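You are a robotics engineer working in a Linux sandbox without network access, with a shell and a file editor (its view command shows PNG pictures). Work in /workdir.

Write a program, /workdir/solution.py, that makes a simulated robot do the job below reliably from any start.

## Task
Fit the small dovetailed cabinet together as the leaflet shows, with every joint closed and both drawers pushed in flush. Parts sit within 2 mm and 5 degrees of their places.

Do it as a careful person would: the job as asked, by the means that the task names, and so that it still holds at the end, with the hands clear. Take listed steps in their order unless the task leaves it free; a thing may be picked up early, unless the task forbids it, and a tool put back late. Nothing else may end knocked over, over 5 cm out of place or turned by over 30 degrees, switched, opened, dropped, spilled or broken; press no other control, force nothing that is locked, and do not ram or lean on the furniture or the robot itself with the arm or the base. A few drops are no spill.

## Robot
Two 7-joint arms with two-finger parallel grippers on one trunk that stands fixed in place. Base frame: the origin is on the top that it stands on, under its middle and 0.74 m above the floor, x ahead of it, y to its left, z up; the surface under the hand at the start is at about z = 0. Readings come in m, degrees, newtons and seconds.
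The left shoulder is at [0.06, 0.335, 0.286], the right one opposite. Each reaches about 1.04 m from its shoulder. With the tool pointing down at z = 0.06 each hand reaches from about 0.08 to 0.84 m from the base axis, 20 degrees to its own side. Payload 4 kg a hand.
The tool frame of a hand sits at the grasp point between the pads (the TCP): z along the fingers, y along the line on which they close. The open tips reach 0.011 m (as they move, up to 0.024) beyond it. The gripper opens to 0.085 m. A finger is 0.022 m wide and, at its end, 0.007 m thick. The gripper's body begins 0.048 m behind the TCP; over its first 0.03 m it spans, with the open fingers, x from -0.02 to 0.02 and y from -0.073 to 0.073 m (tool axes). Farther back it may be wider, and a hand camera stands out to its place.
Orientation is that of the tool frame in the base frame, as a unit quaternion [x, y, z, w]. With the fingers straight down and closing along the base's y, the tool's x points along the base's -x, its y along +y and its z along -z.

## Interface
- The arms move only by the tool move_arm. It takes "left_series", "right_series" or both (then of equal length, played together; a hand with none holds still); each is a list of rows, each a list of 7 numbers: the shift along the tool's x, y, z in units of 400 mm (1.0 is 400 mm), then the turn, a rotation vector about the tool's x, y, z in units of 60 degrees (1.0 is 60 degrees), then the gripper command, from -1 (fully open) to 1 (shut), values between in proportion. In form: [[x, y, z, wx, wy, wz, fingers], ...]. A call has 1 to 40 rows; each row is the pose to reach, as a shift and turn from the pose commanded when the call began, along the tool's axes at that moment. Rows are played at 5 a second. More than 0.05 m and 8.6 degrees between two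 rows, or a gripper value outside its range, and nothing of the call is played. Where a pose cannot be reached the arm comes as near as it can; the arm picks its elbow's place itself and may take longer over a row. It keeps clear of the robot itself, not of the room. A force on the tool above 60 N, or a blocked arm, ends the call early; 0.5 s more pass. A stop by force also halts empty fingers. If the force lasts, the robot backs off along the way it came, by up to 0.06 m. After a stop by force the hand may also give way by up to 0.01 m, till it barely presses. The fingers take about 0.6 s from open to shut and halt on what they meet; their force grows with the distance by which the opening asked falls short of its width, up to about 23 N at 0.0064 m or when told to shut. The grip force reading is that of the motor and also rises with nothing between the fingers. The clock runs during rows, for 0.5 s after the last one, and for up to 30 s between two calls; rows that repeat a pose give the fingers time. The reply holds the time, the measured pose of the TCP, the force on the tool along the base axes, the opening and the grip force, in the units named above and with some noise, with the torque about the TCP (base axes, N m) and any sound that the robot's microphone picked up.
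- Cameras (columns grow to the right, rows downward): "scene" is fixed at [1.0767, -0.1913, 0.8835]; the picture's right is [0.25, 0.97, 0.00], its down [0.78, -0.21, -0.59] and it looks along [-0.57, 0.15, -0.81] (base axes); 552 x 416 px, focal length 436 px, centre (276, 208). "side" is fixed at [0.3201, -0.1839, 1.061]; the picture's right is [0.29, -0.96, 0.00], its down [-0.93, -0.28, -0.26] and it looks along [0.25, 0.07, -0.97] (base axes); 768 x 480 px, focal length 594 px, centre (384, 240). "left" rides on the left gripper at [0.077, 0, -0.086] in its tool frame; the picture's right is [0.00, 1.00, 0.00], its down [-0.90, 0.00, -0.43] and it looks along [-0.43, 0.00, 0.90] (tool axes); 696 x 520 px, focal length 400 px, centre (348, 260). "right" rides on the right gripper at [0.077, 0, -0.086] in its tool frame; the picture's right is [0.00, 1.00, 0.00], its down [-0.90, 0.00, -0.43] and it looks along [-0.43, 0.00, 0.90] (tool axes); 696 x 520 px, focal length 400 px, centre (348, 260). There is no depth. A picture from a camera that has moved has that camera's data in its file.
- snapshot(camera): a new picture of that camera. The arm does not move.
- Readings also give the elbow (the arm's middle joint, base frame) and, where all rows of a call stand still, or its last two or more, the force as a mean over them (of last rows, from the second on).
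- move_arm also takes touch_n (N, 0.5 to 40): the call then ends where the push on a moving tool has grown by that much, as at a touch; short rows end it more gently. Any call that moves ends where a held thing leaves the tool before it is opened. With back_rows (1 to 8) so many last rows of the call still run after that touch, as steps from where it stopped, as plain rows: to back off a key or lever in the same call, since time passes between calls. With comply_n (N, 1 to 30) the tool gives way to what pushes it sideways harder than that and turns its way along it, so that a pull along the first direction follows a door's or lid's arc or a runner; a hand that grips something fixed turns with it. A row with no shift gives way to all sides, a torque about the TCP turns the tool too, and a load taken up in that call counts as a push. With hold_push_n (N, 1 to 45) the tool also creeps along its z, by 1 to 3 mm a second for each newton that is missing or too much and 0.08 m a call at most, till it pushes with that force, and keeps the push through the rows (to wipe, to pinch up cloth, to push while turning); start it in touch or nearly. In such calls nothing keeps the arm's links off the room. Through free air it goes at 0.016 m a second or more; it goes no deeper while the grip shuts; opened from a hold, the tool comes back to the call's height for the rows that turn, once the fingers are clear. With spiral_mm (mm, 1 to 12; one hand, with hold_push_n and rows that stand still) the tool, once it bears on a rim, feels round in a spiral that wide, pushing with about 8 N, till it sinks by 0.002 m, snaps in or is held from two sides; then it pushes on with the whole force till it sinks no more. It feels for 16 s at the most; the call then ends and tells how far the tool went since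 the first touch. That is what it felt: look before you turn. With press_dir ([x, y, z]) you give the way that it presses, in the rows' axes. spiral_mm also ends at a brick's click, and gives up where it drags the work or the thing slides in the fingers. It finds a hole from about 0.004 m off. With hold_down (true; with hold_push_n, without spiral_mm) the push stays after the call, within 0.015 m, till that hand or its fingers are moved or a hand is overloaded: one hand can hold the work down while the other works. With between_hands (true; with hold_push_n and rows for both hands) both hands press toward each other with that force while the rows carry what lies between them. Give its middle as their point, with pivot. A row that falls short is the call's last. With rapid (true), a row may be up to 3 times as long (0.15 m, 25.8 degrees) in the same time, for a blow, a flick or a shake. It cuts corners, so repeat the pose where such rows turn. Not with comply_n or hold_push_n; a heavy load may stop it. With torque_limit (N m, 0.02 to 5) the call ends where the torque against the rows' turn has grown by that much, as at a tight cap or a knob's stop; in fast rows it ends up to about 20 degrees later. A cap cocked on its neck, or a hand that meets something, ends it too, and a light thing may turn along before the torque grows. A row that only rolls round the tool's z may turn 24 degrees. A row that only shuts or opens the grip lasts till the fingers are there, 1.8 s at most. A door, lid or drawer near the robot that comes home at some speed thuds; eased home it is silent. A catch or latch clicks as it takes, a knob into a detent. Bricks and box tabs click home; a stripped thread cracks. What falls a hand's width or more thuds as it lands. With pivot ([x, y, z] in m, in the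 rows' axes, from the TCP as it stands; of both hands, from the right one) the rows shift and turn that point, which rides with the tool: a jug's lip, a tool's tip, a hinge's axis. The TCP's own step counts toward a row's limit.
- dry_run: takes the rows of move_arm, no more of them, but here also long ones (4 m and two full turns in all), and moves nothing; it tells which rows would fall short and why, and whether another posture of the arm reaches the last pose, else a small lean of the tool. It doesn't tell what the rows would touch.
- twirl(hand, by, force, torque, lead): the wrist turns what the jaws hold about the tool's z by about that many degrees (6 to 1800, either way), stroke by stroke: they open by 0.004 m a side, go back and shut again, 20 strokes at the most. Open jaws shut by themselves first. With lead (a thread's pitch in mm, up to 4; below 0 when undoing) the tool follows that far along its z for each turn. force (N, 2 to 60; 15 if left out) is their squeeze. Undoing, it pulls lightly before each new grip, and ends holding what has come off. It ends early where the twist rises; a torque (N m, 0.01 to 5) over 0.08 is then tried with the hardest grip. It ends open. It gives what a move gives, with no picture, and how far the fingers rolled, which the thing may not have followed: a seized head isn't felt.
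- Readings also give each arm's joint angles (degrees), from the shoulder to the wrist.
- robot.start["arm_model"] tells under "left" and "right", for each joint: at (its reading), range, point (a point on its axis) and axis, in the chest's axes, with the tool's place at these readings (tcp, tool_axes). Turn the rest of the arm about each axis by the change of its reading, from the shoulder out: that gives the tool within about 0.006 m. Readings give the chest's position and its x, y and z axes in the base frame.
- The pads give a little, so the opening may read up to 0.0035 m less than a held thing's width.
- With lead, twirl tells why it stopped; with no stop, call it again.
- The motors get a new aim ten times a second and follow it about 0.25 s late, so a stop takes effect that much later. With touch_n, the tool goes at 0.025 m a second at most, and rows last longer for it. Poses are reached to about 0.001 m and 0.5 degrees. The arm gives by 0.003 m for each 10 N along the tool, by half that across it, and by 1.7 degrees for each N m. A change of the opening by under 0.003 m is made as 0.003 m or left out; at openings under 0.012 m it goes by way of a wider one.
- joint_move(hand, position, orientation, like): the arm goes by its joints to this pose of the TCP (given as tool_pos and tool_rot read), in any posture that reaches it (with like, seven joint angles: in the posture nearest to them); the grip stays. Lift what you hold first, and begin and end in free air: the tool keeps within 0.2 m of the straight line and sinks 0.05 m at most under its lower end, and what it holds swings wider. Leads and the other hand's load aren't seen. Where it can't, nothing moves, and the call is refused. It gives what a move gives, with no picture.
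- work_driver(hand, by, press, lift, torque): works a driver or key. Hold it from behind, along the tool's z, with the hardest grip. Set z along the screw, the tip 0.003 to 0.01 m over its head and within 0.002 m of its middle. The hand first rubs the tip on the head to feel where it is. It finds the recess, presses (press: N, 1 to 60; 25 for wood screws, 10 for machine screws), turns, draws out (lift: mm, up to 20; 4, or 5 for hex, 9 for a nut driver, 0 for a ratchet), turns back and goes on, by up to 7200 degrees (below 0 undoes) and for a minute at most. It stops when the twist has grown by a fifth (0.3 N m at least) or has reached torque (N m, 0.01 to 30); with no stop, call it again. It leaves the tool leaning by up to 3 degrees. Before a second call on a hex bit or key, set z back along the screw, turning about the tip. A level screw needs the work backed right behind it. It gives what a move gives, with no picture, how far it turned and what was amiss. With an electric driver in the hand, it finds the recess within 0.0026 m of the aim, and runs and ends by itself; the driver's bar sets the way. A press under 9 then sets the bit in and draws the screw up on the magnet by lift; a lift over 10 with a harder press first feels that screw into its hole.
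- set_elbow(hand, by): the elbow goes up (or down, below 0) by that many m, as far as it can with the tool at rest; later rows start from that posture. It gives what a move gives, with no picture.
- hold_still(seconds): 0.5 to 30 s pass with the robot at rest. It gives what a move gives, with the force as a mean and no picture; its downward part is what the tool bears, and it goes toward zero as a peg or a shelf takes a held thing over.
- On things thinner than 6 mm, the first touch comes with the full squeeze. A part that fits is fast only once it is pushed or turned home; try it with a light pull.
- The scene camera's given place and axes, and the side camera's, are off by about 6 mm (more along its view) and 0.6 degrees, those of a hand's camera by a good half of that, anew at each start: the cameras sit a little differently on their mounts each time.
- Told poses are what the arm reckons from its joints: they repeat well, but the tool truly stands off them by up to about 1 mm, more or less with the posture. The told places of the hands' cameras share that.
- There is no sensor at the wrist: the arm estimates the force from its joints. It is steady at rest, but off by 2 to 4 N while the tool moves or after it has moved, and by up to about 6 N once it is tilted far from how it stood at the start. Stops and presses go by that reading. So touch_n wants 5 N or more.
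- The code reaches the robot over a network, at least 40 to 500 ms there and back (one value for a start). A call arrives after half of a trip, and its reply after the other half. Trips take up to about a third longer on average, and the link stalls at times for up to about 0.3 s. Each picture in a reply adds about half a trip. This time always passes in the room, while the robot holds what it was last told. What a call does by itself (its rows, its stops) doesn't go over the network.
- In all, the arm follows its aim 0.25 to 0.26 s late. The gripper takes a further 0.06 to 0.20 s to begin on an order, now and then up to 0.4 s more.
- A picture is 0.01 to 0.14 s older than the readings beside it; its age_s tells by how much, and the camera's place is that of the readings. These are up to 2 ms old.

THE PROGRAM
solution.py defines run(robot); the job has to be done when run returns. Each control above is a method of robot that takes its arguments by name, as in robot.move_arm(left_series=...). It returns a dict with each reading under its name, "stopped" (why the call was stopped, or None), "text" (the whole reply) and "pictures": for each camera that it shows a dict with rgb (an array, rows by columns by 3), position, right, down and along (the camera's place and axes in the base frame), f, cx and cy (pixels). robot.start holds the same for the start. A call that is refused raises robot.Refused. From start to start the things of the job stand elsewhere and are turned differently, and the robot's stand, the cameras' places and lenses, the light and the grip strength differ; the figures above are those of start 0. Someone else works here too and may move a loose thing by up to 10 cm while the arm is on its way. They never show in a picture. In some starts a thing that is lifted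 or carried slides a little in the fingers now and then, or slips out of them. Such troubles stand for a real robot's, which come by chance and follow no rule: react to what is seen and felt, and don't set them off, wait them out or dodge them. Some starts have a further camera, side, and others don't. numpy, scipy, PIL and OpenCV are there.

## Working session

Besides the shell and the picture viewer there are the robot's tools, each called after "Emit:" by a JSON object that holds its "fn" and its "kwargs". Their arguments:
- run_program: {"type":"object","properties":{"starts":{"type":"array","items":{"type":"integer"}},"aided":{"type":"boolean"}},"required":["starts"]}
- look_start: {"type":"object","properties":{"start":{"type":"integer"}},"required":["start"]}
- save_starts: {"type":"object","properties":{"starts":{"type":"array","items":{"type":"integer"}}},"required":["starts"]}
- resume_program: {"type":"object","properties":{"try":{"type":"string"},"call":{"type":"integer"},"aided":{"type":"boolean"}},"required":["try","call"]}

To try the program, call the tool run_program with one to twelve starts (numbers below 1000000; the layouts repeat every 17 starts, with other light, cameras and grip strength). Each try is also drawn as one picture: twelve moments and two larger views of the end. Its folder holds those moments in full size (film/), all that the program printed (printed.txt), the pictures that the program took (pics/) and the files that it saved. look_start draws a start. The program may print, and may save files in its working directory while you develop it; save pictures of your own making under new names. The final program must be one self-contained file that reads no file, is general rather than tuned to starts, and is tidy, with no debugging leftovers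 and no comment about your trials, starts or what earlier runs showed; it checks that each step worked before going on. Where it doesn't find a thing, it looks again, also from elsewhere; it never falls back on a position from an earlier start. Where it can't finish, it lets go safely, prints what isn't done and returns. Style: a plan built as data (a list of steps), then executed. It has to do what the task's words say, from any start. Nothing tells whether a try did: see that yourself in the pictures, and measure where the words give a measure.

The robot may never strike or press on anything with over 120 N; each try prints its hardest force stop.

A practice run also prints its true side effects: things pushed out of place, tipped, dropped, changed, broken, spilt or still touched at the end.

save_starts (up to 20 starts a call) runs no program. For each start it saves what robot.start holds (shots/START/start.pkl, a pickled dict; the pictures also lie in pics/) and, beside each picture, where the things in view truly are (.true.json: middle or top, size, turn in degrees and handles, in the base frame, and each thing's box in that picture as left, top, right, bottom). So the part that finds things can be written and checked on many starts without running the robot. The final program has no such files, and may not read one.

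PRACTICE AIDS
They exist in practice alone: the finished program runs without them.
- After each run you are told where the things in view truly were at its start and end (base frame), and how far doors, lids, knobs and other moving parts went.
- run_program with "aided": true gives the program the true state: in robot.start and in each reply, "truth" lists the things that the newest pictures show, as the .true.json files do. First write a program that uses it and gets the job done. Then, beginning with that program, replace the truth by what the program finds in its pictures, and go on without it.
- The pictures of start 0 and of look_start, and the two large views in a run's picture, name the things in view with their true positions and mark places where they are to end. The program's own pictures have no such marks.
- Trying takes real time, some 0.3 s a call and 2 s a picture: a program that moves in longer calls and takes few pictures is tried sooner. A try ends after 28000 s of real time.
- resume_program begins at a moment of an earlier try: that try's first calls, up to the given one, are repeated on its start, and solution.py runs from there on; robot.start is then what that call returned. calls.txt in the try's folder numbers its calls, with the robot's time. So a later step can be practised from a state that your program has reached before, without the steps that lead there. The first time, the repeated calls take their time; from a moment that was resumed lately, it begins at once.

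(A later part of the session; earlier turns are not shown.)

Emit:
{"fn": "run_program", "kwargs": {"starts": [2], "aided": true}}

```text
start 2: the program ran to its end; ended at 214 s after 165 calls; force stops 0; side effects: none; picture: runs/010_start2/film.png
truly, at the start (base frame, m): cabinet top middle [0.387, -0.19, 0.005], turned 30.0 degrees; cabinet side middle [0.215, 0.255, 0.036], turned 90.0 degrees; small drawer middle [0.171, -0.126, 0.02], turned -110.0 degrees; cabinet side middle [0.215, 0.145, 0.036], turned -90.0 degrees; small drawer middle [0.457, -0.307, 0.02], turned -17.0 degrees; divider middle [0.215, 0.2, 0.029], turned -90.0 degrees; back panel middle [0.367, 0.2, 0.028], turned -90.0 degrees; cabinet handle middle [0.276, 0.333, 0.015], turned -65.0 degrees; leaflet middle [0.607, -0.152, 0.133], turned -90.0 degrees; cabinet bottom middle [0.295, -0.03, 0.014], turned -90.0 degrees
truly, at the end (base frame, m): cabinet top middle [0.387, -0.19, 0.005], turned 30.0 degrees; cabinet side middle [0.296, 0.035, 0.039], turned 90.0 degrees; small drawer middle [0.171, -0.126, 0.02], turned -110.0 degrees; cabinet side middle [0.296, -0.094, 0.039], turned -90.0 degrees; small drawer middle [0.457, -0.307, 0.02], turned -17.0 degrees; divider middle [0.291, -0.029, 0.039], turned -90.0 degrees; back panel middle [0.318, -0.029, 0.039], turned -90.0 degrees; cabinet handle middle [0.276, 0.333, 0.015], turned -65.0 degrees; cabinet bottom middle [0.296, -0.029, 0.014], turned -90.0 degrees; leaflet middle [0.607, -0.152, 0.133], turned -90.0 degrees
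[-0.1  0.7 -1. ] w 8.0 t 195  
  #154 r look [ 0.52 -0.33 -0.91]
     observe rel [-0.19 -5.03 31.23  0.11  0.13 -0.37] grip [-2.44 -0.3  25.68] jig [295.05 -30.18  -3.94  -0.43   0.17 -89.8 ] grade 0.65 0.64
  #155 r move_ {'touch_n': 7} p [288.32 -30.43  66.59] F [ 0.4  0.4 -0.9] w 8.0 t 196  
  #156 r look [ 0.27 -0.16 -0.76]
     observe rel [ 0.69 -5.67 31.2   0.    0.21  0.42] grip [-2.39 -0.23 25.62] jig [294.79 -30.1   -4.1   -0.44   0.11 -89.82] grade 0.64 0.63
  #157 r move_ {'touch_n': 7} p [288.57 -29.06  67.14] F [ 0.3  0.9 -1.5] w 8.0 t 197  
LEFT 7.156291522423307
  #158 r move_ {'touch_n': 6} p [288.57 -29.26  63.14] F [0.2 0.7 0.5] w 8.0 t 200 stopped in row 11 (right hand): the force on the tool changed by as much as was asked; the commanded pose now lies on the row's line, as far along as the tool got 
-1.1, 118.2, 1.8, 30.4, 125.8]
right_elbow: [0.1991, -0.16, 0.6449]
right joints allow a turn about the tool's z of: [360.0, -110.0]
chest position: [-0.0002, 0.0001, 0.286]
chest axes: [[1.0, 0.0, 0.0], [0.0, 1.0, 0.0], [0.0, 0.0, 1.0]]
stopped in row 11 (right hand): the force on the tool changed by as much as was asked; the commanded pose now lies on the row's line, as far along as the tool got
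LEFT 3.155654730181189
  #159 r move_ {'touch_n': 12} p [288.07 -28.86  60.64] F [-1.2 -1.3 10.1] w 8.0 t 203  

LEFT 0.659534734748394
  #160 r move_ {'touch_n': 20} p [288.17 -28.46  60.44] F [-4.1 -5.1 27. ] w 8.0 t 206  

LEFT 0.4627544456088173
  #161 r move_ {'touch_n': 30} p [288.97 -28.46  52.34] F [-2.  -5.5 27.2] w 8.0 t 210  

LEFT -7.626787083869025
  #162 r look [ 0.42 -0.45 -0.74]
     observe rel [-0.28 -5.02 16.1  -0.05 -0.01  0.33] grip [-1.66 -0.19 25.77] jig [294.8  -29.84  -3.51  -0.42  -0.14 -89.84] grade 0.54 0.64
  #163 r move_  p [288.92 -28.95  52.56] F [ 0.  -0.2 -2.1] w 20.0 t 212  
  #164 r move_  p [287.52 -29.15 105.66] F [ 1.1 -1.1 -1.7] w 20.0 t 214  
  #165 r look [ 0.5  -0.58 -0.9 ]
SEATED divider [ 0.11  1.01 -8.01 -0.17  0.86 -0.18] 0.5484074672526128
===== fit the top
TRANSFER None
Traceback (most recent call last):
  File "solution.py", line 1218, in run
    try: _run(robot)
         ~~~~^^^^^^^
  File "solution.py", line 1162, in run
    action(job, *arguments)
    ~~~~~~^^^^^^^^^^^^^^^^^
  File "solution.py", line 1139, in fit
    self.cell.engage(transfer.arm)
                     ^^^^^^^^^^^^
AttributeError: 'NoneType' object has no attribute 'arm'
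real 416 cpu 19
```

```bash
cd /workdir; grep -v '^$' runs/010_start2/printed.txt | cut -c1-230 | head -120
```

```text
===== find the jig and the parts
  #1 l joint  p [536.7  34.8 577.9] q [ 14.  12. -29.  58.  16.  73. 142.] dq 4 w 85.3 t 2  
  #2 l joint  p [561.1 328.8 754.4] q [  2.  -5.   2.  60.  -0.  60. 143.] dq 2 w 85.3 t 4  
  #3 r joint  p [332.8 -31.2 445.8] q [ 58.  12.   1.  69.  13.  98. -85.] dq 1 w 85.3 t 8  
  #4 r look [ 0.49 -0.05 -0.28]
  #5 r joint  p [ 439.99 -277.55  472.02] q [   3.    3.   10.   76.  -18.   93. -116.] dq 10 w 85.3 t 14  
  #6 r look [ 0.32 -0.21 -0.79]
  #7 r move_  p [ 439.82 -277.51  471.41] F [-0.3  1.2 -1.8] w 85.3 t 16  
  #8 r joint  p [ 317.82 -113.11  217.61] q [  31.    9.   -4.  115.   -6.   54. -106.] dq 4 w 85.3 t 19  
  #9 r look [ 0.27 -0.42 -0.75]
  #10 r joint  p [308.27 -35.92  98.95] q [ 45.  28.   0. 114. -10.  40. -67.] dq 0 w 85.3 t 22  
  #11 r look [ 0.3  -0.48 -0.65]
  #12 r joint  p [310.2  -26.78  99.25] q [ 47.  31.  -0. 108.  -4.  46. -30.] dq 1 w 85.3 t 26  
  #13 r look [ 0.28 -0.58 -0.77]
LENS right [ 3.03 -1.84  1.17  0.12 -0.09 -0.32] -0.02 jig [295.46 -30.33  -3.87   0.1   -0.01 -89.78] bottom [-0.02 -0.09 14.    0.   -0.   -0.03]
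FOUND jig [295. -30.  -4.   0.  -0. -90.]
FOUND leaflet [ 608. -151.   -0.    0.    0.  -90.]
FOUND wide rack [216. 200.  -4.   0.  -0. -90.]
FOUND long rack [368. 200.  -5.   0.   0. -90.]
FOUND top [ 389. -190.    4.    0.   -0.   30.]
FOUND drawer [ 459. -306.   18.   -0.   -0.  -17.]
FOUND drawer [ 459. -306.   18.   -0.   -0.  -17.]
FOUND handle [277. 325.  15.  -0.   0. 114.]
===== fit the right side
TRANSFER (18, 'right', 'side', array([216., 145.,  32.]), 'grip', array([  0.,   0.,  23.,   0., 180.,   0.]), 60, np.float64(80.0))
  #14 r move_  p [310.18 -27.08  99.13] F [ 0.7  0.1 -1.6] w 80.5 t 33  
  #15 r joint  p [215.68 143.62 118.73] q [71. 37. -2. 91.  2. 52. 17.] dq 2 w 80.0 t 36  
  #16 r look [ 0.34 -0.46 -0.63]
     measure side [215.2  144.92  32.18  -0.14  -0.29 -89.77] grade 0.85
  #17 r move_  p [215.34 145.24  85.47] F [ 0.7  0.1 -1.5] w 80.5 t 37  
  #18 r move_ {'touch_n': 8} p [214.94 144.64  55.17] F [ 1.4  0.1 -0.9] w 80.0 t 40  
  #19 r look [ 0.06 -0.34 -0.82]
     measure side [215.04 145.    32.08   0.09  -0.1  -89.74] grade 0.82
  #20 r move_ {'touch_n': 8} p [215.16 145.66  54.98] F [ 0.9  0.4 -1.1] w 80.0 t 41  
  #21 r move_  p [215.26 145.66  55.18] F [ 0.9  0.2 -0.8] w 60.0 t 42  
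  #22 r move_  p [214.96 144.96 120.08] F [ 0.  -0.6 -1.3] w 60.0 t 45  
  #23 r look [ 0.34 -0.44 -0.95]
     observe rel [-174.46  -80.32   87.18    0.03    0.47    0.05] grip [-0.49 -0.23 23.03] jig [296.03 -30.17  -3.49  -0.17  -0.2  -89.75] grade 0.85 0.81
  #24 r joint  p [296.44 -94.74  83.75] q [ 43.  25.  -3. 125.   3.  30.  42.] dq 3 w 60.0 t 48  
  #25 r look [ 0.41 -0.7  -0.86]
     observe rel [65.88  1.07 50.49  0.15 -0.06 -0.11] grip [-0.48 -0.25 23.04] jig [294.96 -29.91  -3.87  -0.2   -0.06 -89.76] grade 0.85 0.88
  #26 r move_ {'touch_n': 7} p [295.51 -94.7   84.54] F [ 0.7  0.6 -1.7] w 60.0 t 49  
  #27 r look [ 0.53 -0.42 -0.85]
     observe rel [65.35  0.06 51.27  0.2  -0.1  -0.09] grip [-0.49 -0.25 23.05] jig [295.06 -29.88  -3.92  -0.24   0.03 -89.77] grade 0.86 0.88
  #28 r look [ 0.6  -0.41 -0.85]
     observe rel [65.41  0.05 51.2   0.25 -0.05 -0.13] grip [-0.48 -0.25 23.05] jig [295.07 -29.86  -3.91  -0.34   0.04 -89.78] grade 0.85 0.88
  #29 r move_ {'touch_n': 7} p [296.   -94.41  70.65] F [ 0.3 -0.4  0.3] w 60.0 t 51  
  #30 r look [ 0.42 -0.66 -0.98]
     observe rel [65.34 -0.09 37.47 -0.17  0.05 -0.14] grip [-0.45 -0.26 23.  ] jig [295.07 -30.12  -4.09  -0.36   0.14 -89.74] grade 0.88 0.86
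  #31 r move_ {'touch_n': 7} p [295.82 -94.56  70.82] F [ 0.  -1.1  0.3] w 60.0 t 52  
  #32 r look [ 0.51 -0.78 -0.85]
     observe rel [65.25  0.04 37.59 -0.14  0.13  0.36] grip [-0.46 -0.26 23.  ] jig [295.07 -30.28  -3.84  -0.37   0.09 -89.75] grade 0.88 0.86
  #33 r move_ {'touch_n': 7} p [295.91 -94.88  71.85] F [ 1.2 -0.2  0.4] w 60.0 t 53  
  #34 r look [ 0.49 -0.34 -0.83]
     observe rel [65.29  0.01 38.53  0.35 -0.11 -0.15] grip [-0.46 -0.26 23.01] jig [295.25 -30.01  -3.86  -0.4    0.14 -89.76] grade 0.87 0.86
  #35 r move_ {'touch_n': 7} p [296.09 -93.74  70.67] F [-0.3  0.1  0.5] w 60.0 t 54  
  #36 r look [ 0.42 -0.69 -0.93]
     observe rel [64.79  0.1  37.33 -0.09  0.08 -0.13] grip [-0.47 -0.26 23.01] jig [295.09 -30.02  -3.93  -0.4    0.18 -89.74] grade 0.88 0.86
  #37 r move_ {'touch_n': 7} p [296.02 -94.19  71.77] F [ 1.3 -0.2  0.5] w 60.0 t 55  
  #38 r look [ 0.39 -0.46 -0.96]
     observe rel [64.65  0.21 38.5  -0.11  0.11  0.35] grip [-0.46 -0.25 23.01] jig [294.95 -30.02  -3.93  -0.39   0.17 -89.73] grade 0.88 0.86
  #39 r move_ {'touch_n': 7} p [295.69 -95.06  71.34] F [ 1.3 -0.7  0.4] w 60.0 t 56  
LEFT 13.197058793736183
  #40 r move_ {'touch_n': 6} p [295.79 -94.66  58.64] F [ 0.3 -0.5  1.3] w 60.0 t 62 stopped in row 25 (right hand): the force on the tool changed by as much as was asked; the commanded pose now lies on the row's line, as far alon
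2.8, 126.3, 3.2, 25.2, 41.7]
right_elbow: [0.2131, -0.1961, 0.6539]
right joints allow a turn about the tool's z of: [290.0, -200.0]
chest position: [-0.0002, 0.0001, 0.286]
chest axes: [[1.0, 0.0, 0.0], [0.0, 1.0, 0.0], [0.0, 0.0, 1.0]]
stopped in row 25 (right hand): the force on the tool changed by as much as was asked; the commanded pose now lies on the row's line, as far along as the tool got
LEFT 0.5009521476441534
  #41 r move_ {'touch_n': 12} p [295.89 -94.36  58.54] F [-1.4 -1.9 11. ] w 60.0 t 64  
LEFT 0.39986034889372124
  #42 r move_ {'touch_n': 20} p [295.89 -93.96  57.54] F [-2.3 -2.  24.1] w 60.0 t 67  
LEFT -0.5999529570263968
  #43 r move_ {'touch_n': 30} p [296.19 -93.46  47.64] F [-1.5  0.1 20.1] w 60.0 t 70  
LEFT -10.496678579273222
  #44 r look [ 0.26 -0.39 -0.8 ]
     observe rel [64.92  0.07 14.68  0.54  0.74 -0.51] grip [-1.13 -0.22 22.79] jig [295.08 -29.88  -3.86  -0.53   0.29 -89.74] grade 0.53 0.80
  #45 r move_  p [295.86 -93.49  47.8 ] F [ 1.3  0.8 -0.4] w 72.0 t 72  
  #46 r move_  p [294.86 -94.89 105.2 ] F [ 0.  -0.7 -1. ] w 72.0 t 74  
  #47 r look [ 0.08 -0.51 -1.14]
SEATED side [ -0.25   0.13 -10.2    0.4    0.7   -0.62] 0.518952640377227
===== fit the left side
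TRANSFER (14, 'right', 'side', array([215., 255.,  32.]), 'grip', array([ 0.,  0., 23.,  0., -0.,  0.]), 60, np.float64(80.0))
  #48 r move_  p [294.68 -94.91 104.46] F [ 0.  -0.6 -1. ] w 80.0 t 76  
  #49 r joint  p [214.38 254.59 118.56] q [74. 49. -1. 65.  1. 65. 14.] dq 1 w 80.0 t 79  
  #50 r look [ 0.09 -0.35 -0.73]
     measure side [ 215.17  255.06   32.07 -127.04 -127.52    0.02] grade 0.82
  #51 r move_  p [215.49 255.35  85.07] F [ 0.5 -0.9 -1.4] w 80.0 t 80  
  #52 r move_ {'touch_n': 8} p [214.79 254.25  54.47] F [ 0.7 -0.7 -1. ] w 80.0 t 83  
  #53 r look [ 0.32 -0.46 -0.48]
     measure side [215.2  254.86  32.26 126.95 127.49   0.12] grade 0.79
  #54 r move_ {'touch_n': 8} p [215.12 255.34  56.62] F [ 0.3  0.1 -0.9] w 80.0 t 84  
  #55 r move_  p [215.12 255.34  56.62] F [ 0.4 -0.3 -0.5] w 60.0 t 85  
  #56 r move_  p [215.42 254.64 121.52] F [-0.5  0.5 -0.6] w 60.0 t 88  
  #57 r look [-0.04 -0.35 -1.09]
     observe rel [-282.82  -82.71   87.28    0.4     0.51    0.55] grip [-0.35 -0.22 24.06] jig [295.28 -29.86  -3.16  -0.52  -0.02 -90.29] grade 0.81 0.81
  #58 r joint  p [282.66 176.55 145.61] q [65. 38. -2. 84.  1. 54. 24.] dq 1 w 60.0 t 90  
  #59 r joint  p [296.26  36.55  84.11] q [ 58.  34.   1. 106.  -1.  40.  34.] dq 1 w 60.0 t 91  
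  #60 r look [ 0.41 -0.78 -0.82]
     observe rel [-65.66   0.61  50.    -0.02   0.12  -0.65] grip [-0.34 -0.28 24.06] jig [295.5  -30.02  -3.58  -0.24   0.11 -89.83] grade 0.83 0.84
  #61 r move_ {'touch_n': 7} p [296.11  35.12  85.08] F [ 1.  -0.3 -0.9] w 60.0 t 92  
  #62 r look [ 0.4  -0.6  -0.53]
     observe rel [-64.68   0.19  50.89  -0.23  -0.11   0.25] grip [-0.34 -0.27 24.07] jig [295.36 -29.92  -3.49  -0.15   0.03 -89.82] grade 0.82 0.83
  #63 r move_ {'touch_n': 7} p [295.7   36.7   85.77] F [ 1.4 -0.4 -0.5] w 60.0 t 94  
  #64 r look [ 0.78 -1.08 -1.38]
     observe rel [-65.31   0.23  50.74   0.17  -0.37  -0.26] grip [-0.33 -0.28 24.05] jig [295.5  -29.78  -3.78  -0.13  -0.   -89.78] grade 0.83 0.84
  #65 r look [ 0.58 -1.03 -1.34]
     observe rel [-65.26   0.05  50.79   0.13  -0.35  -0.26] grip [-0.31 -0.28 24.02] jig [295.54 -29.65  -3.77  -0.09  -0.01 -89.77] grade 0.84 0.84
  #66 r move_ {'touch_n': 7} p [296.38  34.97  71.96] F [-0.1 -0.1 -0.6] w 60.0 t 96  
  #67 r look [ 0.26 -0.51 -0.73]
     observe rel [-65.02   0.    37.97   0.01   0.38   0.2 ] grip [-0.35 -0.28 24.12] jig [295.58 -29.87  -3.47  -0.13   0.06 -89.83] grade 0.83 0.80
  #68 r move_ {'touch_n': 7} p [296.06  35.69  72.97] F [-0.2 -0.8 -0.5] w 60.0 t 97  
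  #69 r look [ 0.36 -0.28 -0.84]
     observe rel [-65.27   0.12  38.31  -0.31  -0.03   0.21] grip [-0.35 -0.28 24.12] jig [295.59 -29.83  -3.49  -0.06  -0.04 -89.79] grade 0.81 0.81
  #70 r move_ {'touch_n': 7} p [295.36  36.22  72.06] F [ 0.7  0.  -0.5] w 60.0 t 98  
  #71 r look [ 0.54 -0.63 -0.74]
     observe rel [-65.31  -0.36  37.7    0.39   0.16   0.21] grip [-0.35 -0.27 24.11] jig [295.68 -29.78  -3.62  -0.05   0.01 -89.8 ] grade 0.81 0.80
  #72 r move_ {'touch_n': 7} p [295.74  35.97  72.16] F [ 0.8 -0.5 -0.7] w 60.0 t 99  
```

```bash
cd /workdir && ls && wc -l src/*.py dev/*.py && cat build.sh && cat src/a_shapes.py
```

```text
__pycache__
build.sh
dev
mont.py
pics
runs
shots
solution.py
src
start0
tab.py
  256 src/a_shapes.py
  289 src/b_vision.py
  266 src/c_arms.py
  150 src/d_cell.py
  201 src/e_job.py
   40 dev/base.py
  192 dev/dims.py
    8 dev/e1.py
   25 dev/geo0.py
   61 dev/hook.py
   43 dev/kin0.py
   18 dev/off.py
   45 dev/x1.py
 1594 total
#!/bin/bash
cd /workdir
if [ "$1" = final ]; then cat src/[a-z]_*.py > solution.py; else cat src/[a-z]_*.py dev/hook.py > solution.py; fi
python3 -m py_compile solution.py
"""Fit the dovetailed cabinet together with two arms and their hand cameras.

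Lengths are in mm, angles in degrees, forces in N and poses are 4 x 4 matrices in the base frame.
The cabinet's own axes are x along its length, y toward its back and z up.
"""
import functools
import itertools
from collections import namedtuple

import cv2
import numpy as np
from numpy.linalg import inv, norm
from scipy.spatial import cKDTree
from scipy.spatial.transform import Rotation


class Trouble(Exception):
    """An action could not be done or did not have its effect."""


# ---------------------------------------------------------------------------------- poses

X, Y, Z = np.eye(3)


def frame(position, axes=np.eye(3)):
    result = np.eye(4)
    result[:3, :3], result[:3, 3] = axes, position
    return result


def pose(x=0., y=0., z=0., rx=0., ry=0., rz=0.):
    return frame((x, y, z), Rotation.from_rotvec((rx, ry, rz), degrees=True).as_matrix())


def twist(motion):
    """The six numbers that pose() turns into this motion."""
    return np.r_[motion[:3, 3], Rotation.from_matrix(motion[:3, :3]).as_rotvec(degrees=True)]


def gap(first, second):
    """Distance and angle between two poses."""
    change = twist(inv(first) @ second)
    return norm(change[:3]), norm(change[3:])


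def carry(motion, points):
    return points @ np.swapaxes(motion[..., :3, :3], -1, -2) + motion[..., None, :3, 3]


def unit(vectors):
    return vectors / np.maximum(norm(vectors, axis=-1, keepdims=True), 1e-9)


def spin(axis, angles):
    """Rotations about a coordinate axis by angles in radians."""
    i, j = (axis + 1) % 3, (axis + 2) % 3
    result = np.zeros(np.shape(angles) + (3, 3))
    result[..., axis, axis] = 1
    result[..., i, i] = result[..., j, j] = np.cos(angles)
    result[..., j, i], result[..., i, j] = np.sin(angles), -np.sin(angles)
    return result


def rigid(axes):
    return Rotation.from_matrix(axes).as_matrix()


# --------------------------------------------------------------------------------- shapes

TABLE, WALNUT, MAPLE, CHERRY, BLACK, OAK, PAPER, OTHER = range(8)


class Prism:
    """A convex solid: an outline drawn out along one axis, tapering if a second outline is given."""

    def __init__(self, outline, low, high, material, axis=2, far_outline=None, rounded=False):
        count = len(outline)
        ends = [np.insert(np.array(points, float), axis, level, axis=1)
                for points, level in ((outline, low), (far_outline or outline, high))]
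        self.corners, self.material, self.rounded = np.vstack(ends), material, rounded
        self.faces = [list(range(count)), list(range(count, 2 * count))]
        self.edges = []
        for i in range(count):
            j = (i + 1) % count
            self.faces.append([i, j, count + j, count + i])
            self.edges += [(i, j, 0, 2 + i), (count + i, count + j, 1, 2 + i), (j, count + j, 2 + i, 2 + j)]
        a, b, c = self.corners[[face[:3] for face in self.faces]].transpose(1, 0, 2)
        normals = unit(np.cross(b - a, c - a))
        normals *= np.sign((normals * (a - self.corners.mean(0))).sum(1))[:, None]
        self.planes = np.c_[normals, (normals * a).sum(1)]

    def edge_samples(self, step):
        for a, b, first, second in self.edges:
            start, end = self.corners[a], self.corners[b]
            along = unit(end - start)
            for offset in spaced(norm(end - start) - 1, step):
                yield (start + end) / 2 + offset * along, along, self.planes[first, :3], self.planes[second, :3]

    def face_samples(self, step):
        for index, face in enumerate(self.faces):
            corners, normal = self.corners[face], self.planes[index, :3]
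            axes = np.array([unit(corners[1] - corners[0]), np.cross(normal, unit(corners[1] - corners[0]))])
            others = np.delete(self.planes, index, axis=0)
            for offset in itertools.product(*(spaced(size - 2, step) for size in np.ptp(corners @ axes.T, axis=0))):
                point = corners.mean(0) + offset @ axes
                if (others[:, :3] @ point < others[:, 3] - 0.1).all():
                    yield point, normal


def spaced(length, step):
    count = max(1, int(length / step) + 1)
    return (np.arange(count) - (count - 1) / 2) * step


def block(xs, ys, zs, material):
    return Prism([(xs[0], ys[0]), (xs[1], ys[0]), (xs[1], ys[1]), (xs[0], ys[1])], *zs, material)


def circle(u, v, radius):
    return [(u + radius * np.cos(a), v + radius * np.sin(a)) for a in np.radians(np.arange(15, 360, 30))]


def both(half):
    return -half, half


class Shape:
    """Prisms joined into one body, with sample points on its creases and on its faces."""

    def __init__(self, prisms, step=2., boxes=None):
        most = max(len(prism.planes) for prism in prisms)
        self.planes = np.array([np.resize(prism.planes, (most, 4)) for prism in prisms])
        self.boxes = np.array(boxes or [(prism.corners.min(0), prism.corners.max(0)) for prism in prisms])
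        self.corners = np.vstack([prism.corners for prism in prisms])
        self.low, self.high = self.boxes[:, 0].min(0), self.boxes[:, 1].max(0)
        self.materials = np.array([prism.material for prism in prisms])

        edges = [(sample, prism.rounded) for prism in prisms for sample in prism.edge_samples(step)]
        point, along, first, second = np.array([sample for sample, _ in edges]).transpose(1, 0, 2)
        rounded = np.array([flag for _, flag in edges])
        ring = np.array([self.material_at(point + 0.1 * (np.cos(a) * first + np.sin(a) * np.cross(along, first)))
                         for a in np.radians(np.arange(22.5, 360, 45))])
        air = (ring < 0).sum(0)
        flat = (air == 4) & ((ring == ring.max(0)).sum(0) == 4) & ~rounded
        keep = (air > 0) & (air < 8) & ~flat
        self.edge, self.along, self.rounded = point[keep], along[keep], rounded[keep]
        self.flanks = np.stack([first, second], axis=1)[keep]

        faces = [(sample, prism.material) for prism in prisms for sample in prism.face_samples(2 * step)]
        point, normal = np.array([sample for sample, _ in faces]).transpose(1, 0, 2)
        keep = self.material_at(point + 0.01 * normal) < 0
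        self.face, self.facing = point[keep], normal[keep]
        self.material = np.array([material for _, material in faces])[keep]

    def material_at(self, points):
        inside = (np.einsum('spi,ni->nsp', self.planes[..., :3], points) < self.planes[..., 3]).all(2)
        return np.where(inside, self.materials, -1).max(1)

    def hides(self, points, eye):
        """Which points the body hides from an eye, all in its own frame."""
        rays, centre = eye - points, (self.low + self.high) / 2
        share = (((centre - points) * rays).sum(1) / (rays * rays).sum(1)).clip(0, 1)
        near = norm(points + share[:, None] * rays - centre, axis=1) < norm(self.high - centre)
        normals, offsets = self.planes[..., :3], self.planes[..., 3] - 0.05
        heights = offsets - np.einsum('spi,ni->nsp', normals, points[near])
        slopes = normals @ eye - offsets + heights + 1e-9
        enter = np.where(slopes < 0, heights / slopes, 0).max(2).clip(0, None)
        leave = np.where(slopes > 0, heights / slopes, 1).min(2).clip(None, 1)
        near[near] = (leave - enter > 1e-4).any(1)
        return near


def board(groove_floor):
    """Bottom or top: a walnut board with two tails at each end and a groove that stops short of the back."""
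    prisms = [block(both(4.55), (19.55, 30), both(5), WALNUT), block(both(4.55), (-30, 19.55), groove_floor, WALNUT)]
    for sx in both(1):
        prisms.append(block((sx * 4.55, sx * 59.6), both(30), both(5), WALNUT))
        for sy in both(1):
            tail = np.array([(59.6, 6.05), (70, 4.25), (70, 25.75), (59.6, 24.05)]) * (sx, sy)
            prisms.append(Prism(tail.tolist(), -5, 5, WALNUT))
    return prisms


def holes(y, top):
    return [Prism(circle(x, y, 3.5), top - 1, top + 0.02, OTHER) for x in both(22)]


def side():
    prisms = [block(both(5), (-30, 19.45), both(19.9), MAPLE), block(both(5), (24.1, 30), both(19.9), MAPLE),
              block((-0.9, 5), (19.45, 24.1), both(19.9), MAPLE)]
    for heights in ((19.9, 29.65), (-29.65, -19.9)):
        prisms.append(Prism([(-5, -5.45), (5, -3.8), (5, 3.8), (-5, 5.45)], *heights, MAPLE))
        prisms += [Prism([(-5, s * 24.6), (5, s * 26.1), (5, s * 30), (-5, s * 30)], *heights, MAPLE) for s in both(1)]
    return prisms


def drawer():
    prisms = [block(both(27.55), (-18, -12.15), both(19.5), CHERRY), block(both(23.55), (26.3, 30), both(19.5), MAPLE),
              block(both(23.55), (-12.15, 26.3), (-19.5, -15.5), OTHER),
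              Prism(circle(0, 0, 6.1), -30.4, -25, OTHER, axis=1, rounded=True),
              Prism(circle(0, 0, 2.3), -25, -18, OTHER, axis=1, rounded=True)]
    for s in both(1):
        wall = [(s * 27.25, -12.15), (s * 27.25, 29), (s * 26.25, 30), (s * 23.55, 30), (s * 23.55, -12.15)]
        prisms.append(Prism(wall, -19.5, 19.5, MAPLE))
    return prisms


def handle():
    centres = [(3.55, 12), (-3.55, 12), (-3.55, 6.5), (3.55, 6.5)]
    section = [(y + 2.5 * np.cos(a), z + 2.5 * np.sin(a)) for quarter, (y, z) in enumerate(centres)
               for a in np.radians(90 * quarter + np.array([0, 45, 90]))]
    prisms = [Prism(section, -35.7, 35.7, BLACK, axis=0, rounded=True)]
    for x in both(22):
        prisms += [Prism(circle(x, 0, 5.55), -7.3, 4, BLACK, far_outline=circle(x, 0, 4.5), rounded=True),
                   Prism(circle(x, 0, 2.9), -14.5, -7.3, MAPLE, rounded=True)]
    return prisms


def jig():
    stops = [block((s * 71.3, s * 84.6), both(18.2), (9, 15), MAPLE) for s in both(1)]
    return stops + [block(both(100.5), both(60.5), (0, 9), OAK), block(both(42.3), (31.3, 44.6), (9, 15), MAPLE)]


def leaflet():
    return [Prism([(-96.5, 0), (-94.5, 0), (59, 265), (57, 265)], -210, 210, PAPER, axis=0)]


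SHAPES = {
    'jig': Shape(jig()),
    'wide rack': Shape([block(both(80), both(42), (0, 18), OAK)]),
    'long rack': Shape([block(both(80), (-64, 20), (0, 18), OAK)] + holes(-44, 18)),
    'leaflet': Shape(leaflet(), step=6., boxes=[[(-210, -97 + 0.58 * z, 0), (210, 97, z + 15)] for z in range(0, 265, 15)]),
    'wall': Shape([block(both(2000), (0, 500), both(2000), OTHER)], step=2000.),
    'bottom': Shape(board((-5, 1.65))),
    'side': Shape(side()),
    'back panel': Shape([block(both(63.5), both(1.93), both(19.85), CHERRY)]),
    'divider': Shape([block(both(3.85), both(24.3), both(22.8), CHERRY)]),
    'top': Shape(board((-1.65, 5)) + holes(0, 5)),
    'handle': Shape(handle()),
    'drawer': Shape(drawer()),
}


class Thing:
    """Something on the table. It may stand in a fixture, and it has a home in the cabinet once it is fitted."""

    def __init__(self, kind, at):
        self.kind, self.shape, self.pose = kind, SHAPES[kind], at
        self.fixture = self.home = None

    @property
    def centre(self):
        return self.pose[:3, 3]
```

```bash
cd /workdir && cat src/b_vision.py
```

```text
# --------------------------------------------------------------------------------- vision

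CAMERA = pose(76.9, 0, -86.3, ry=-25.5) @ pose(rz=90)

# Upward faces against the table: mean and spread of log(red / green), log(blue / green) and log(green).
COLOURS = {
    TABLE: ((0, 0, 0), (.03, .04, .25)),
    WALNUT: ((.115, .095, -.42), (.04, .05, .18)),
    MAPLE: ((-.10, .08, .38), (.04, .04, .14)),
    CHERRY: ((.18, .02, -.17), (.045, .05, .16)),
    BLACK: ((-.11, .22, -.80), (.06, .07, .25)),
    OAK: ((-.04, .05, -.13), (.025, .03, .22)),
    PAPER: ((-.18, .24, .40), (.04, .04, .18)),
}

Group = namedtuple('Group', 'things frame spread')
Group.__doc__ = """Things that may be off together, and by how much along and about the axes of a frame."""


class Lens:
    """What a hand camera's told data leave out: how it sits on its mount and how bright edges bleed."""

    def __init__(self):
        self.mount, self.bleed, self.table_colour, self.calibrated = np.eye(4), 0.25, None, False


class View:
    """A picture from a hand camera, with the parts of it that the robot covers masked out."""

    def __init__(self, picture, lens):
        axes = rigid(np.array([picture[name] for name in ('right', 'down', 'along')]).T)
        self.told, self.lens = frame(1000 * np.array(picture['position']), axes), lens
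        self.focal, self.middle = picture['f'], np.array([picture['cx'], picture['cy']]) - 0.5
        self.rgb = np.asarray(picture['rgb'], np.float32) / 255
        self.light = cv2.GaussianBlur(self.rgb ** 2.2, (0, 0), 0.6)
        self.free = np.zeros(self.rgb.shape[:2], np.uint8)
        self.free[5:-5, 5:-5] = 1

    @property
    def pose(self):
        return self.told @ self.lens.mount

    def likeness(self):
        """For each material a picture of how well each pixel has its colour, from 0 to 1."""
        red, green, blue = np.log(cv2.GaussianBlur(self.rgb, (0, 0), 0.7) + 0.015).transpose(2, 0, 1)
        colour = np.dstack([red - green, blue - green, green])
        if self.lens.table_colour is None:
            shown, table = colour[self.free > 0][::7], np.array([0.25, -0.32, -0.72])
            for width in (2, 2, 1.5, 1, 1):
                weights = np.exp(-np.square((shown - table) / (width * np.array([.06, .06, .5]))).sum(1))
                table = np.average(shown, axis=0, weights=weights + 1e-12)
            self.lens.table_colour = table
        colour -= self.lens.table_colour
        alike = np.float32([np.exp(-np.square((colour - mean) / spread).sum(2) / 8) for mean, spread in COLOURS.values()])
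        alike[PAPER] = cv2.morphologyEx(alike[PAPER], cv2.MORPH_CLOSE, np.ones((41, 41), np.uint8))
        return alike

    def project(self, points):
        local = (points - self.pose[:3, 3]) @ self.pose[:3, :3]
        return local[..., :2] / np.maximum(local[..., 2:], 1) * self.focal + self.middle, local

    def mask(self, spheres):
        for *centre, radius in spheres:
            ray = centre - self.pose[:3, 3]
            if unit(ray) @ self.pose[:3, 2] > 0.3 and norm(ray) > 1.5 * radius:
                across = unit(np.cross(ray, self.pose[:3, 0]))
                ring = centre + np.array(circle(0, 0, radius * 1.1 + 1.5)) @ [across, np.cross(unit(ray), across)]
                cv2.fillConvexPoly(self.free, self.project(ring)[0].clip(-9999, 9999).astype(np.int32), 0)

    @staticmethod
    def pick(image, pixels):
        columns, rows = np.moveaxis((pixels + 0.5).astype(int), -1, 0)
        return image[rows.clip(0, image.shape[0] - 1), columns.clip(0, image.shape[1] - 1)]

    def sees(self, points, things):
        seen = self.pick(self.free, self.project(points)[0]) > 0
        seen &= points[:, 2] > -3
        for thing in things:
            back = inv(thing.pose)
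            seen[seen] = ~thing.shape.hides(carry(back, points[seen]), (back @ self.pose)[:3, 3])
        return seen

    def edges_in_sight(self, thing, things):
        """Indices of the thing's edge samples that show; of round parts only the outline does."""
        shape = thing.shape
        rays = unit((inv(thing.pose) @ self.pose)[:3, 3] - shape.edge)
        facing = np.einsum('nfi,ni->nf', shape.flanks, rays)
        index = np.flatnonzero((~shape.rounded | (facing.prod(1) < 0)) & (abs((rays * shape.along).sum(1)) < 0.97))
        return index[self.sees(carry(thing.pose, shape.edge[index]), things)]

    def outline(self, thing, index):
        """Edge samples in the base frame, in the picture, and their normals in the picture."""
        points = carry(thing.pose, thing.shape.edge[index])
        pixels = self.project(points)[0]
        along = unit(self.project(points + 0.1 * thing.shape.along[index] @ thing.pose[:3, :3].T)[0] - pixels)
        return points, pixels, along[:, ::-1] * (1, -1)

    def nearest_edges(self, pixels, normals, reach):
        """For each sample: how far along its normal the likeliest edge lies, its strength and its contrast."""
        steps = np.arange(-reach - 1, reach + 1.01, 0.5)
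        profile = 0
        for aside in range(-2, 3):
            spots = (pixels + aside * normals[:, ::-1] * (1, -1))[:, None] + steps[:, None] * normals[:, None]
            profile = profile + cv2.remap(self.light, spots.astype(np.float32), None, cv2.INTER_CUBIC) / 5
        shade = 255 * profile.clip(0, None) ** (1 / 2.2)
        slope, strength = (norm(values[:, 2:] - values[:, :-2], axis=2) for values in (profile, shade))
        steps, rows = steps[1:-1], np.arange(len(pixels))
        peak = np.pad((slope[:, 1:-1] >= slope[:, :-2]) & (slope[:, 1:-1] > slope[:, 2:]), ((0, 0), (1, 1)))
        merit = peak * np.sqrt(strength) * np.exp(-(steps / reach) ** 2)
        best = merit.argmax(1).clip(1, len(steps) - 2)
        before, at, after = (slope[rows, best + k] for k in (-1, 0, 1))
        offset = steps[best] + 0.25 * (before - after) / np.minimum(before - 2 * at + after, -1e-9)
        behind, ahead = (shade[rows, (best + k).clip(0, len(steps) + 1)].mean(1) for k in (-2, 4))
        found = merit.max(1) > 0
        return offset * found, strength[rows, best] * found, (ahead - behind) / (ahead + behind + 1)


def crowded(pixels, normals):
    """Which samples have a different edge so close beside them that the two blur together."""
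    first, second = cKDTree(pixels).query_pairs(4., output_type='ndarray').T
    result = np.zeros(len(pixels), bool)
    for one, other in ((first, second), (second, first)):
        across = abs(((pixels[other] - pixels[one]) * normals[one]).sum(1))
        result[one[(across > 0.3) & (across < 3.2)]] = True
    return result


def fit(views, groups, scenery, reaches=(8, 5, 3, 2, 2), lens=None):
    """Move the groups, and if given the lens, till the things' edges lie on the edges in the views."""
    things = list(dict.fromkeys(thing for group in groups for thing in group.things))
    blockers = list(dict.fromkeys(things + list(scenery)))
    spreads = [value for group in groups for value in group.spread] + [6, 6, 8, .6, .6, .6, .3] * bool(lens)
    prior, total = 1 / np.square(spreads), np.zeros(len(spreads))
    for count, reach in enumerate(reaches):
        if count % 2 == 0:
            sight = {(view, thing): view.edges_in_sight(thing, blockers) for view in views for thing in things}
        parts = [part for view in views for part in edge_equations(view, things, sight, groups, reach, lens)]
        if not parts:
            return
        slopes, offsets, trust = (np.concatenate(values) for values in zip(*parts))
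        change = np.zeros(len(total))
        for softness in np.linspace(reach, max(reach / 5, 0.35), 8):
            weighted = slopes.T * trust / (1 + ((offsets - slopes @ change) / softness) ** 2)
            change = np.linalg.solve(weighted @ slopes + np.diag(prior), weighted @ offsets - prior * total)
        total += change
        for index, group in enumerate(groups):
            motion = group.frame @ pose(*change[6 * index:6 * index + 6]) @ inv(group.frame)
            for thing in group.things:
                thing.pose = motion @ thing.pose
        if lens:
            lens.mount, lens.bleed = lens.mount @ pose(*change[-7:-1]), lens.bleed + change[-1]


def edge_equations(view, things, sight, groups, reach, lens):
    """How each unknown moves each edge sample along its normal, how far it should move, and its weight."""
    shown = [thing for thing in things if len(sight[view, thing])]
    if not shown:
        return
    owner = np.repeat(np.arange(len(shown)), [len(sight[view, thing]) for thing in shown])
    points, pixels, normals = (np.vstack(values) for values in
                               zip(*(view.outline(thing, sight[view, thing]) for thing in shown)))
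    offsets, strength, contrast = view.nearest_edges(pixels, normals, reach)
    local = view.project(points)[1]
    pull = np.c_[normals, -(normals * local[:, :2]).sum(1) / local[:, 2]] * view.focal / local[:, 2:]
    columns = []
    for group in groups:
        member = np.array([thing in group.things for thing in shown])[owner, None]
        push = member * (pull @ view.pose[:3, :3].T @ group.frame[:3, :3])
        columns += [push, np.radians(np.cross(carry(inv(group.frame), points), push))]
    if lens:
        columns += [-pull, -np.radians(np.cross(local, pull)), -contrast[:, None]]
    trust = ((strength - 3) / 12).clip(0, 1) * np.where(crowded(pixels, normals), 0.1, 1)
    yield np.hstack(columns), offsets + view.lens.bleed * contrast, trust


def edge_support(view, thing, things, only=None):
    """For each edge sample in sight, from 0 to 1, how clearly the picture has an edge there."""
    index = view.edges_in_sight(thing, things)
    if only is not None:
        index = index[only[index]]
    if not len(index):
        return np.zeros(0)
    offsets, strength, _ = view.nearest_edges(*view.outline(thing, index)[1:], 2)
    return ((strength - 3) / 6).clip(0, 1) * np.exp(-(offsets / 1.2) ** 2)


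class Pattern:
    """The colours that some things show from above, in a frame on the table under their most telling patch."""

    def __init__(self, *things):
        points, normals, materials = (np.concatenate(values) for values in zip(*(
            (carry(thing.pose, thing.shape.face), thing.shape.facing @ thing.pose[:3, :3].T, thing.shape.material)
            for thing in things)))
        up = (normals[:, 2] > 0.45) & (materials != OTHER)
        for thing in things:
            up[up] = ~thing.shape.hides(carry(inv(thing.pose), points[up]), (inv(thing.pose) @ (0, 0, 5000, 1))[:3])
        points, normals, materials = points[up], normals[up], materials[up]
        self.key = next(material for material in (PAPER, WALNUT, CHERRY, BLACK, MAPLE) if material in materials)
        patch, slope = points[materials == self.key], unit(normals[materials == self.key].mean(0))
        anchor = patch[norm(patch - patch.mean(0), axis=1).argmin()]
        self.height, self.size = anchor[2], np.sqrt(np.linalg.eigvalsh(np.cov(patch.T)).clip(1, None))[1:]
        random, count, foot = np.random.default_rng(0), int(50 + self.size[0]), anchor * (1, 1, 0)
        around = patch[random.integers(len(patch), size=5000)] + random.normal(0, 4 + self.size[0] / 8, (5000, 3))
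        around -= np.outer((around - anchor) @ slope, slope)
        self.border = around[cKDTree(patch).query(around)[0] > 5 + self.size[0] / 15][:count] - foot
        self.patches = [(material, random.permutation(points[materials == material])[:count] - foot)
                        for material in set(materials.tolist())]
        self.things = [(thing.kind, frame(-foot) @ thing.pose) for thing in things]

    def match(self, views, places):
        """How well the pictures have the pattern at each place (x, y, heading), from 0 to 1."""
        axes, score = spin(2, np.radians(places[:, 2])), 1
        for material, points in self.patches + [(None, self.border)]:
            points, agreed, shown = points @ axes.transpose(0, 2, 1) + (places * (1, 1, 0))[:, None], 0, 0
            for view in views:
                pixels = view.project(points)[0]
                alike = view.pick(view.likeness[self.key if material is None else material], pixels)
                free = view.pick(view.free, pixels)
                agreed, shown = agreed + free * (1 - alike if material is None else alike), shown + free
            share = np.where(shown, agreed / np.maximum(shown, 1), 0.03).sum(1) / np.where(shown, 1, 0.2).sum(1)
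            score = score * share ** (1 if material in (None, self.key) else 0.5)
        return score

    def seeds(self, view, scenery, pitch):
        """Points at the pattern's height where the picture has its telling colour."""
        rows, columns = np.nonzero((view.likeness[self.key] > 0.35) & (view.free > 0))
        rays = np.c_[(np.c_[columns, rows] - view.middle) / view.focal, np.ones(len(rows))] @ view.pose[:3, :3].T
        rays = rays[rays[:, 2] < -0.3]
        points = view.pose[:3, 3] + rays * ((self.height - view.pose[2, 3]) / rays[:, 2:])
        points = points[np.unique(np.round(points[:, :2] / pitch), axis=0, return_index=True)[1]]
        return points[view.sees(points, scenery)]

    def guesses(self, views, scenery, centre, radius, count=5):
        """The things as they would stand at the best few distinct places within a radius."""
        random, pitch = np.random.default_rng(0), max(2.5, self.size[0] / 4)
        seeds = np.vstack([self.seeds(view, scenery, pitch) for view in views])[:, :2]
        seeds = random.permutation(seeds[norm(seeds - centre[:2], axis=1) < radius])[:2000]
        headings = np.arange(0, 360, 15) + random.uniform(0, 15, (len(seeds), 1))
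        places = np.c_[np.repeat(seeds, 24, axis=0), headings.ravel()]
        scores = self.match(views, places)
        for _ in range(count):
            if scores.max(initial=0) < 0.05:
                return
            best = places[scores.argmax()]
            scores[(norm((places - best)[:, :2], axis=1) < 3 * pitch + self.size[1] / 2)
                   & (np.cos(np.radians(places[:, 2] - best[2])) > 0.8)] = 0
            for scale in (1.5, 1, 0.6, 0.35, 0.2):
                tries = best + scale * random.normal(0, (pitch, pitch, 7), (200, 3))
                best = tries[self.match(views, tries).argsort()[-8:]].mean(0)
            yield [Thing(kind, pose(*best[:2], rz=best[2]) @ offset) for kind, offset in self.things]


def edge_grade(views, things, scenery):
    """The share of the things' edges in sight that the pictures confirm."""
    blockers = list(dict.fromkeys(things + scenery))
    support = np.concatenate([edge_support(view, thing, blockers) for view in views for thing in things])
    return support.sum() / (len(support) + 15)


def colour_grade(views, things, scenery):
    """How well the things' upward faces have their colours, and how much of what is around them is table."""
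    blockers, own, around = list(dict.fromkeys(things + scenery)), [], []
    ring = things[0].centre * (1, 1, 0) + np.insert(circle(0, 0, norm(things[0].shape.high) + 15), 2, 0, axis=1)
    for view in views:
        alike = view.likeness.transpose(1, 2, 0)
        around += list(view.pick(alike, view.project(ring[view.sees(ring, blockers)])[0])[:, [TABLE, OAK]].max(1))
        for thing in things:
            up = (thing.shape.facing @ thing.pose[2, :3] > 0.45) & (thing.shape.material != OTHER)
            points = carry(thing.pose, thing.shape.face[up])
            seen = view.sees(points, blockers)
            own += list(view.pick(alike, view.project(points[seen])[0])[np.arange(seen.sum()), thing.shape.material[up][seen]])
    return (sum(own) + 1) / (len(own) + 2), (sum(around) + 0.5) / (len(around) + 1)


def detect(patterns, views, scenery, centre=np.zeros(3), radius=1150., spread=(8, 8, 4, .5, .5, 5)):
    """The things of whichever pattern fits the views best, or None if none fits well."""
    best, found = 0.6, None
    for pattern in patterns:
        for things in pattern.guesses(views, scenery, centre, radius):
            for reaches in ((4, 3, 2), (14, 10, 6, 3, 2)):
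                fit(views, [Group(things, frame(things[0].centre), spread)], scenery, reaches)
                own, around = colour_grade(views, things, scenery)
                grade = edge_grade(views, things, scenery) * min(1, own / 0.7) ** 0.5 * min(1, around / 0.4)
                if grade > best:
                    best, found = grade, [Thing(thing.kind, thing.pose) for thing in things]
    return found
```

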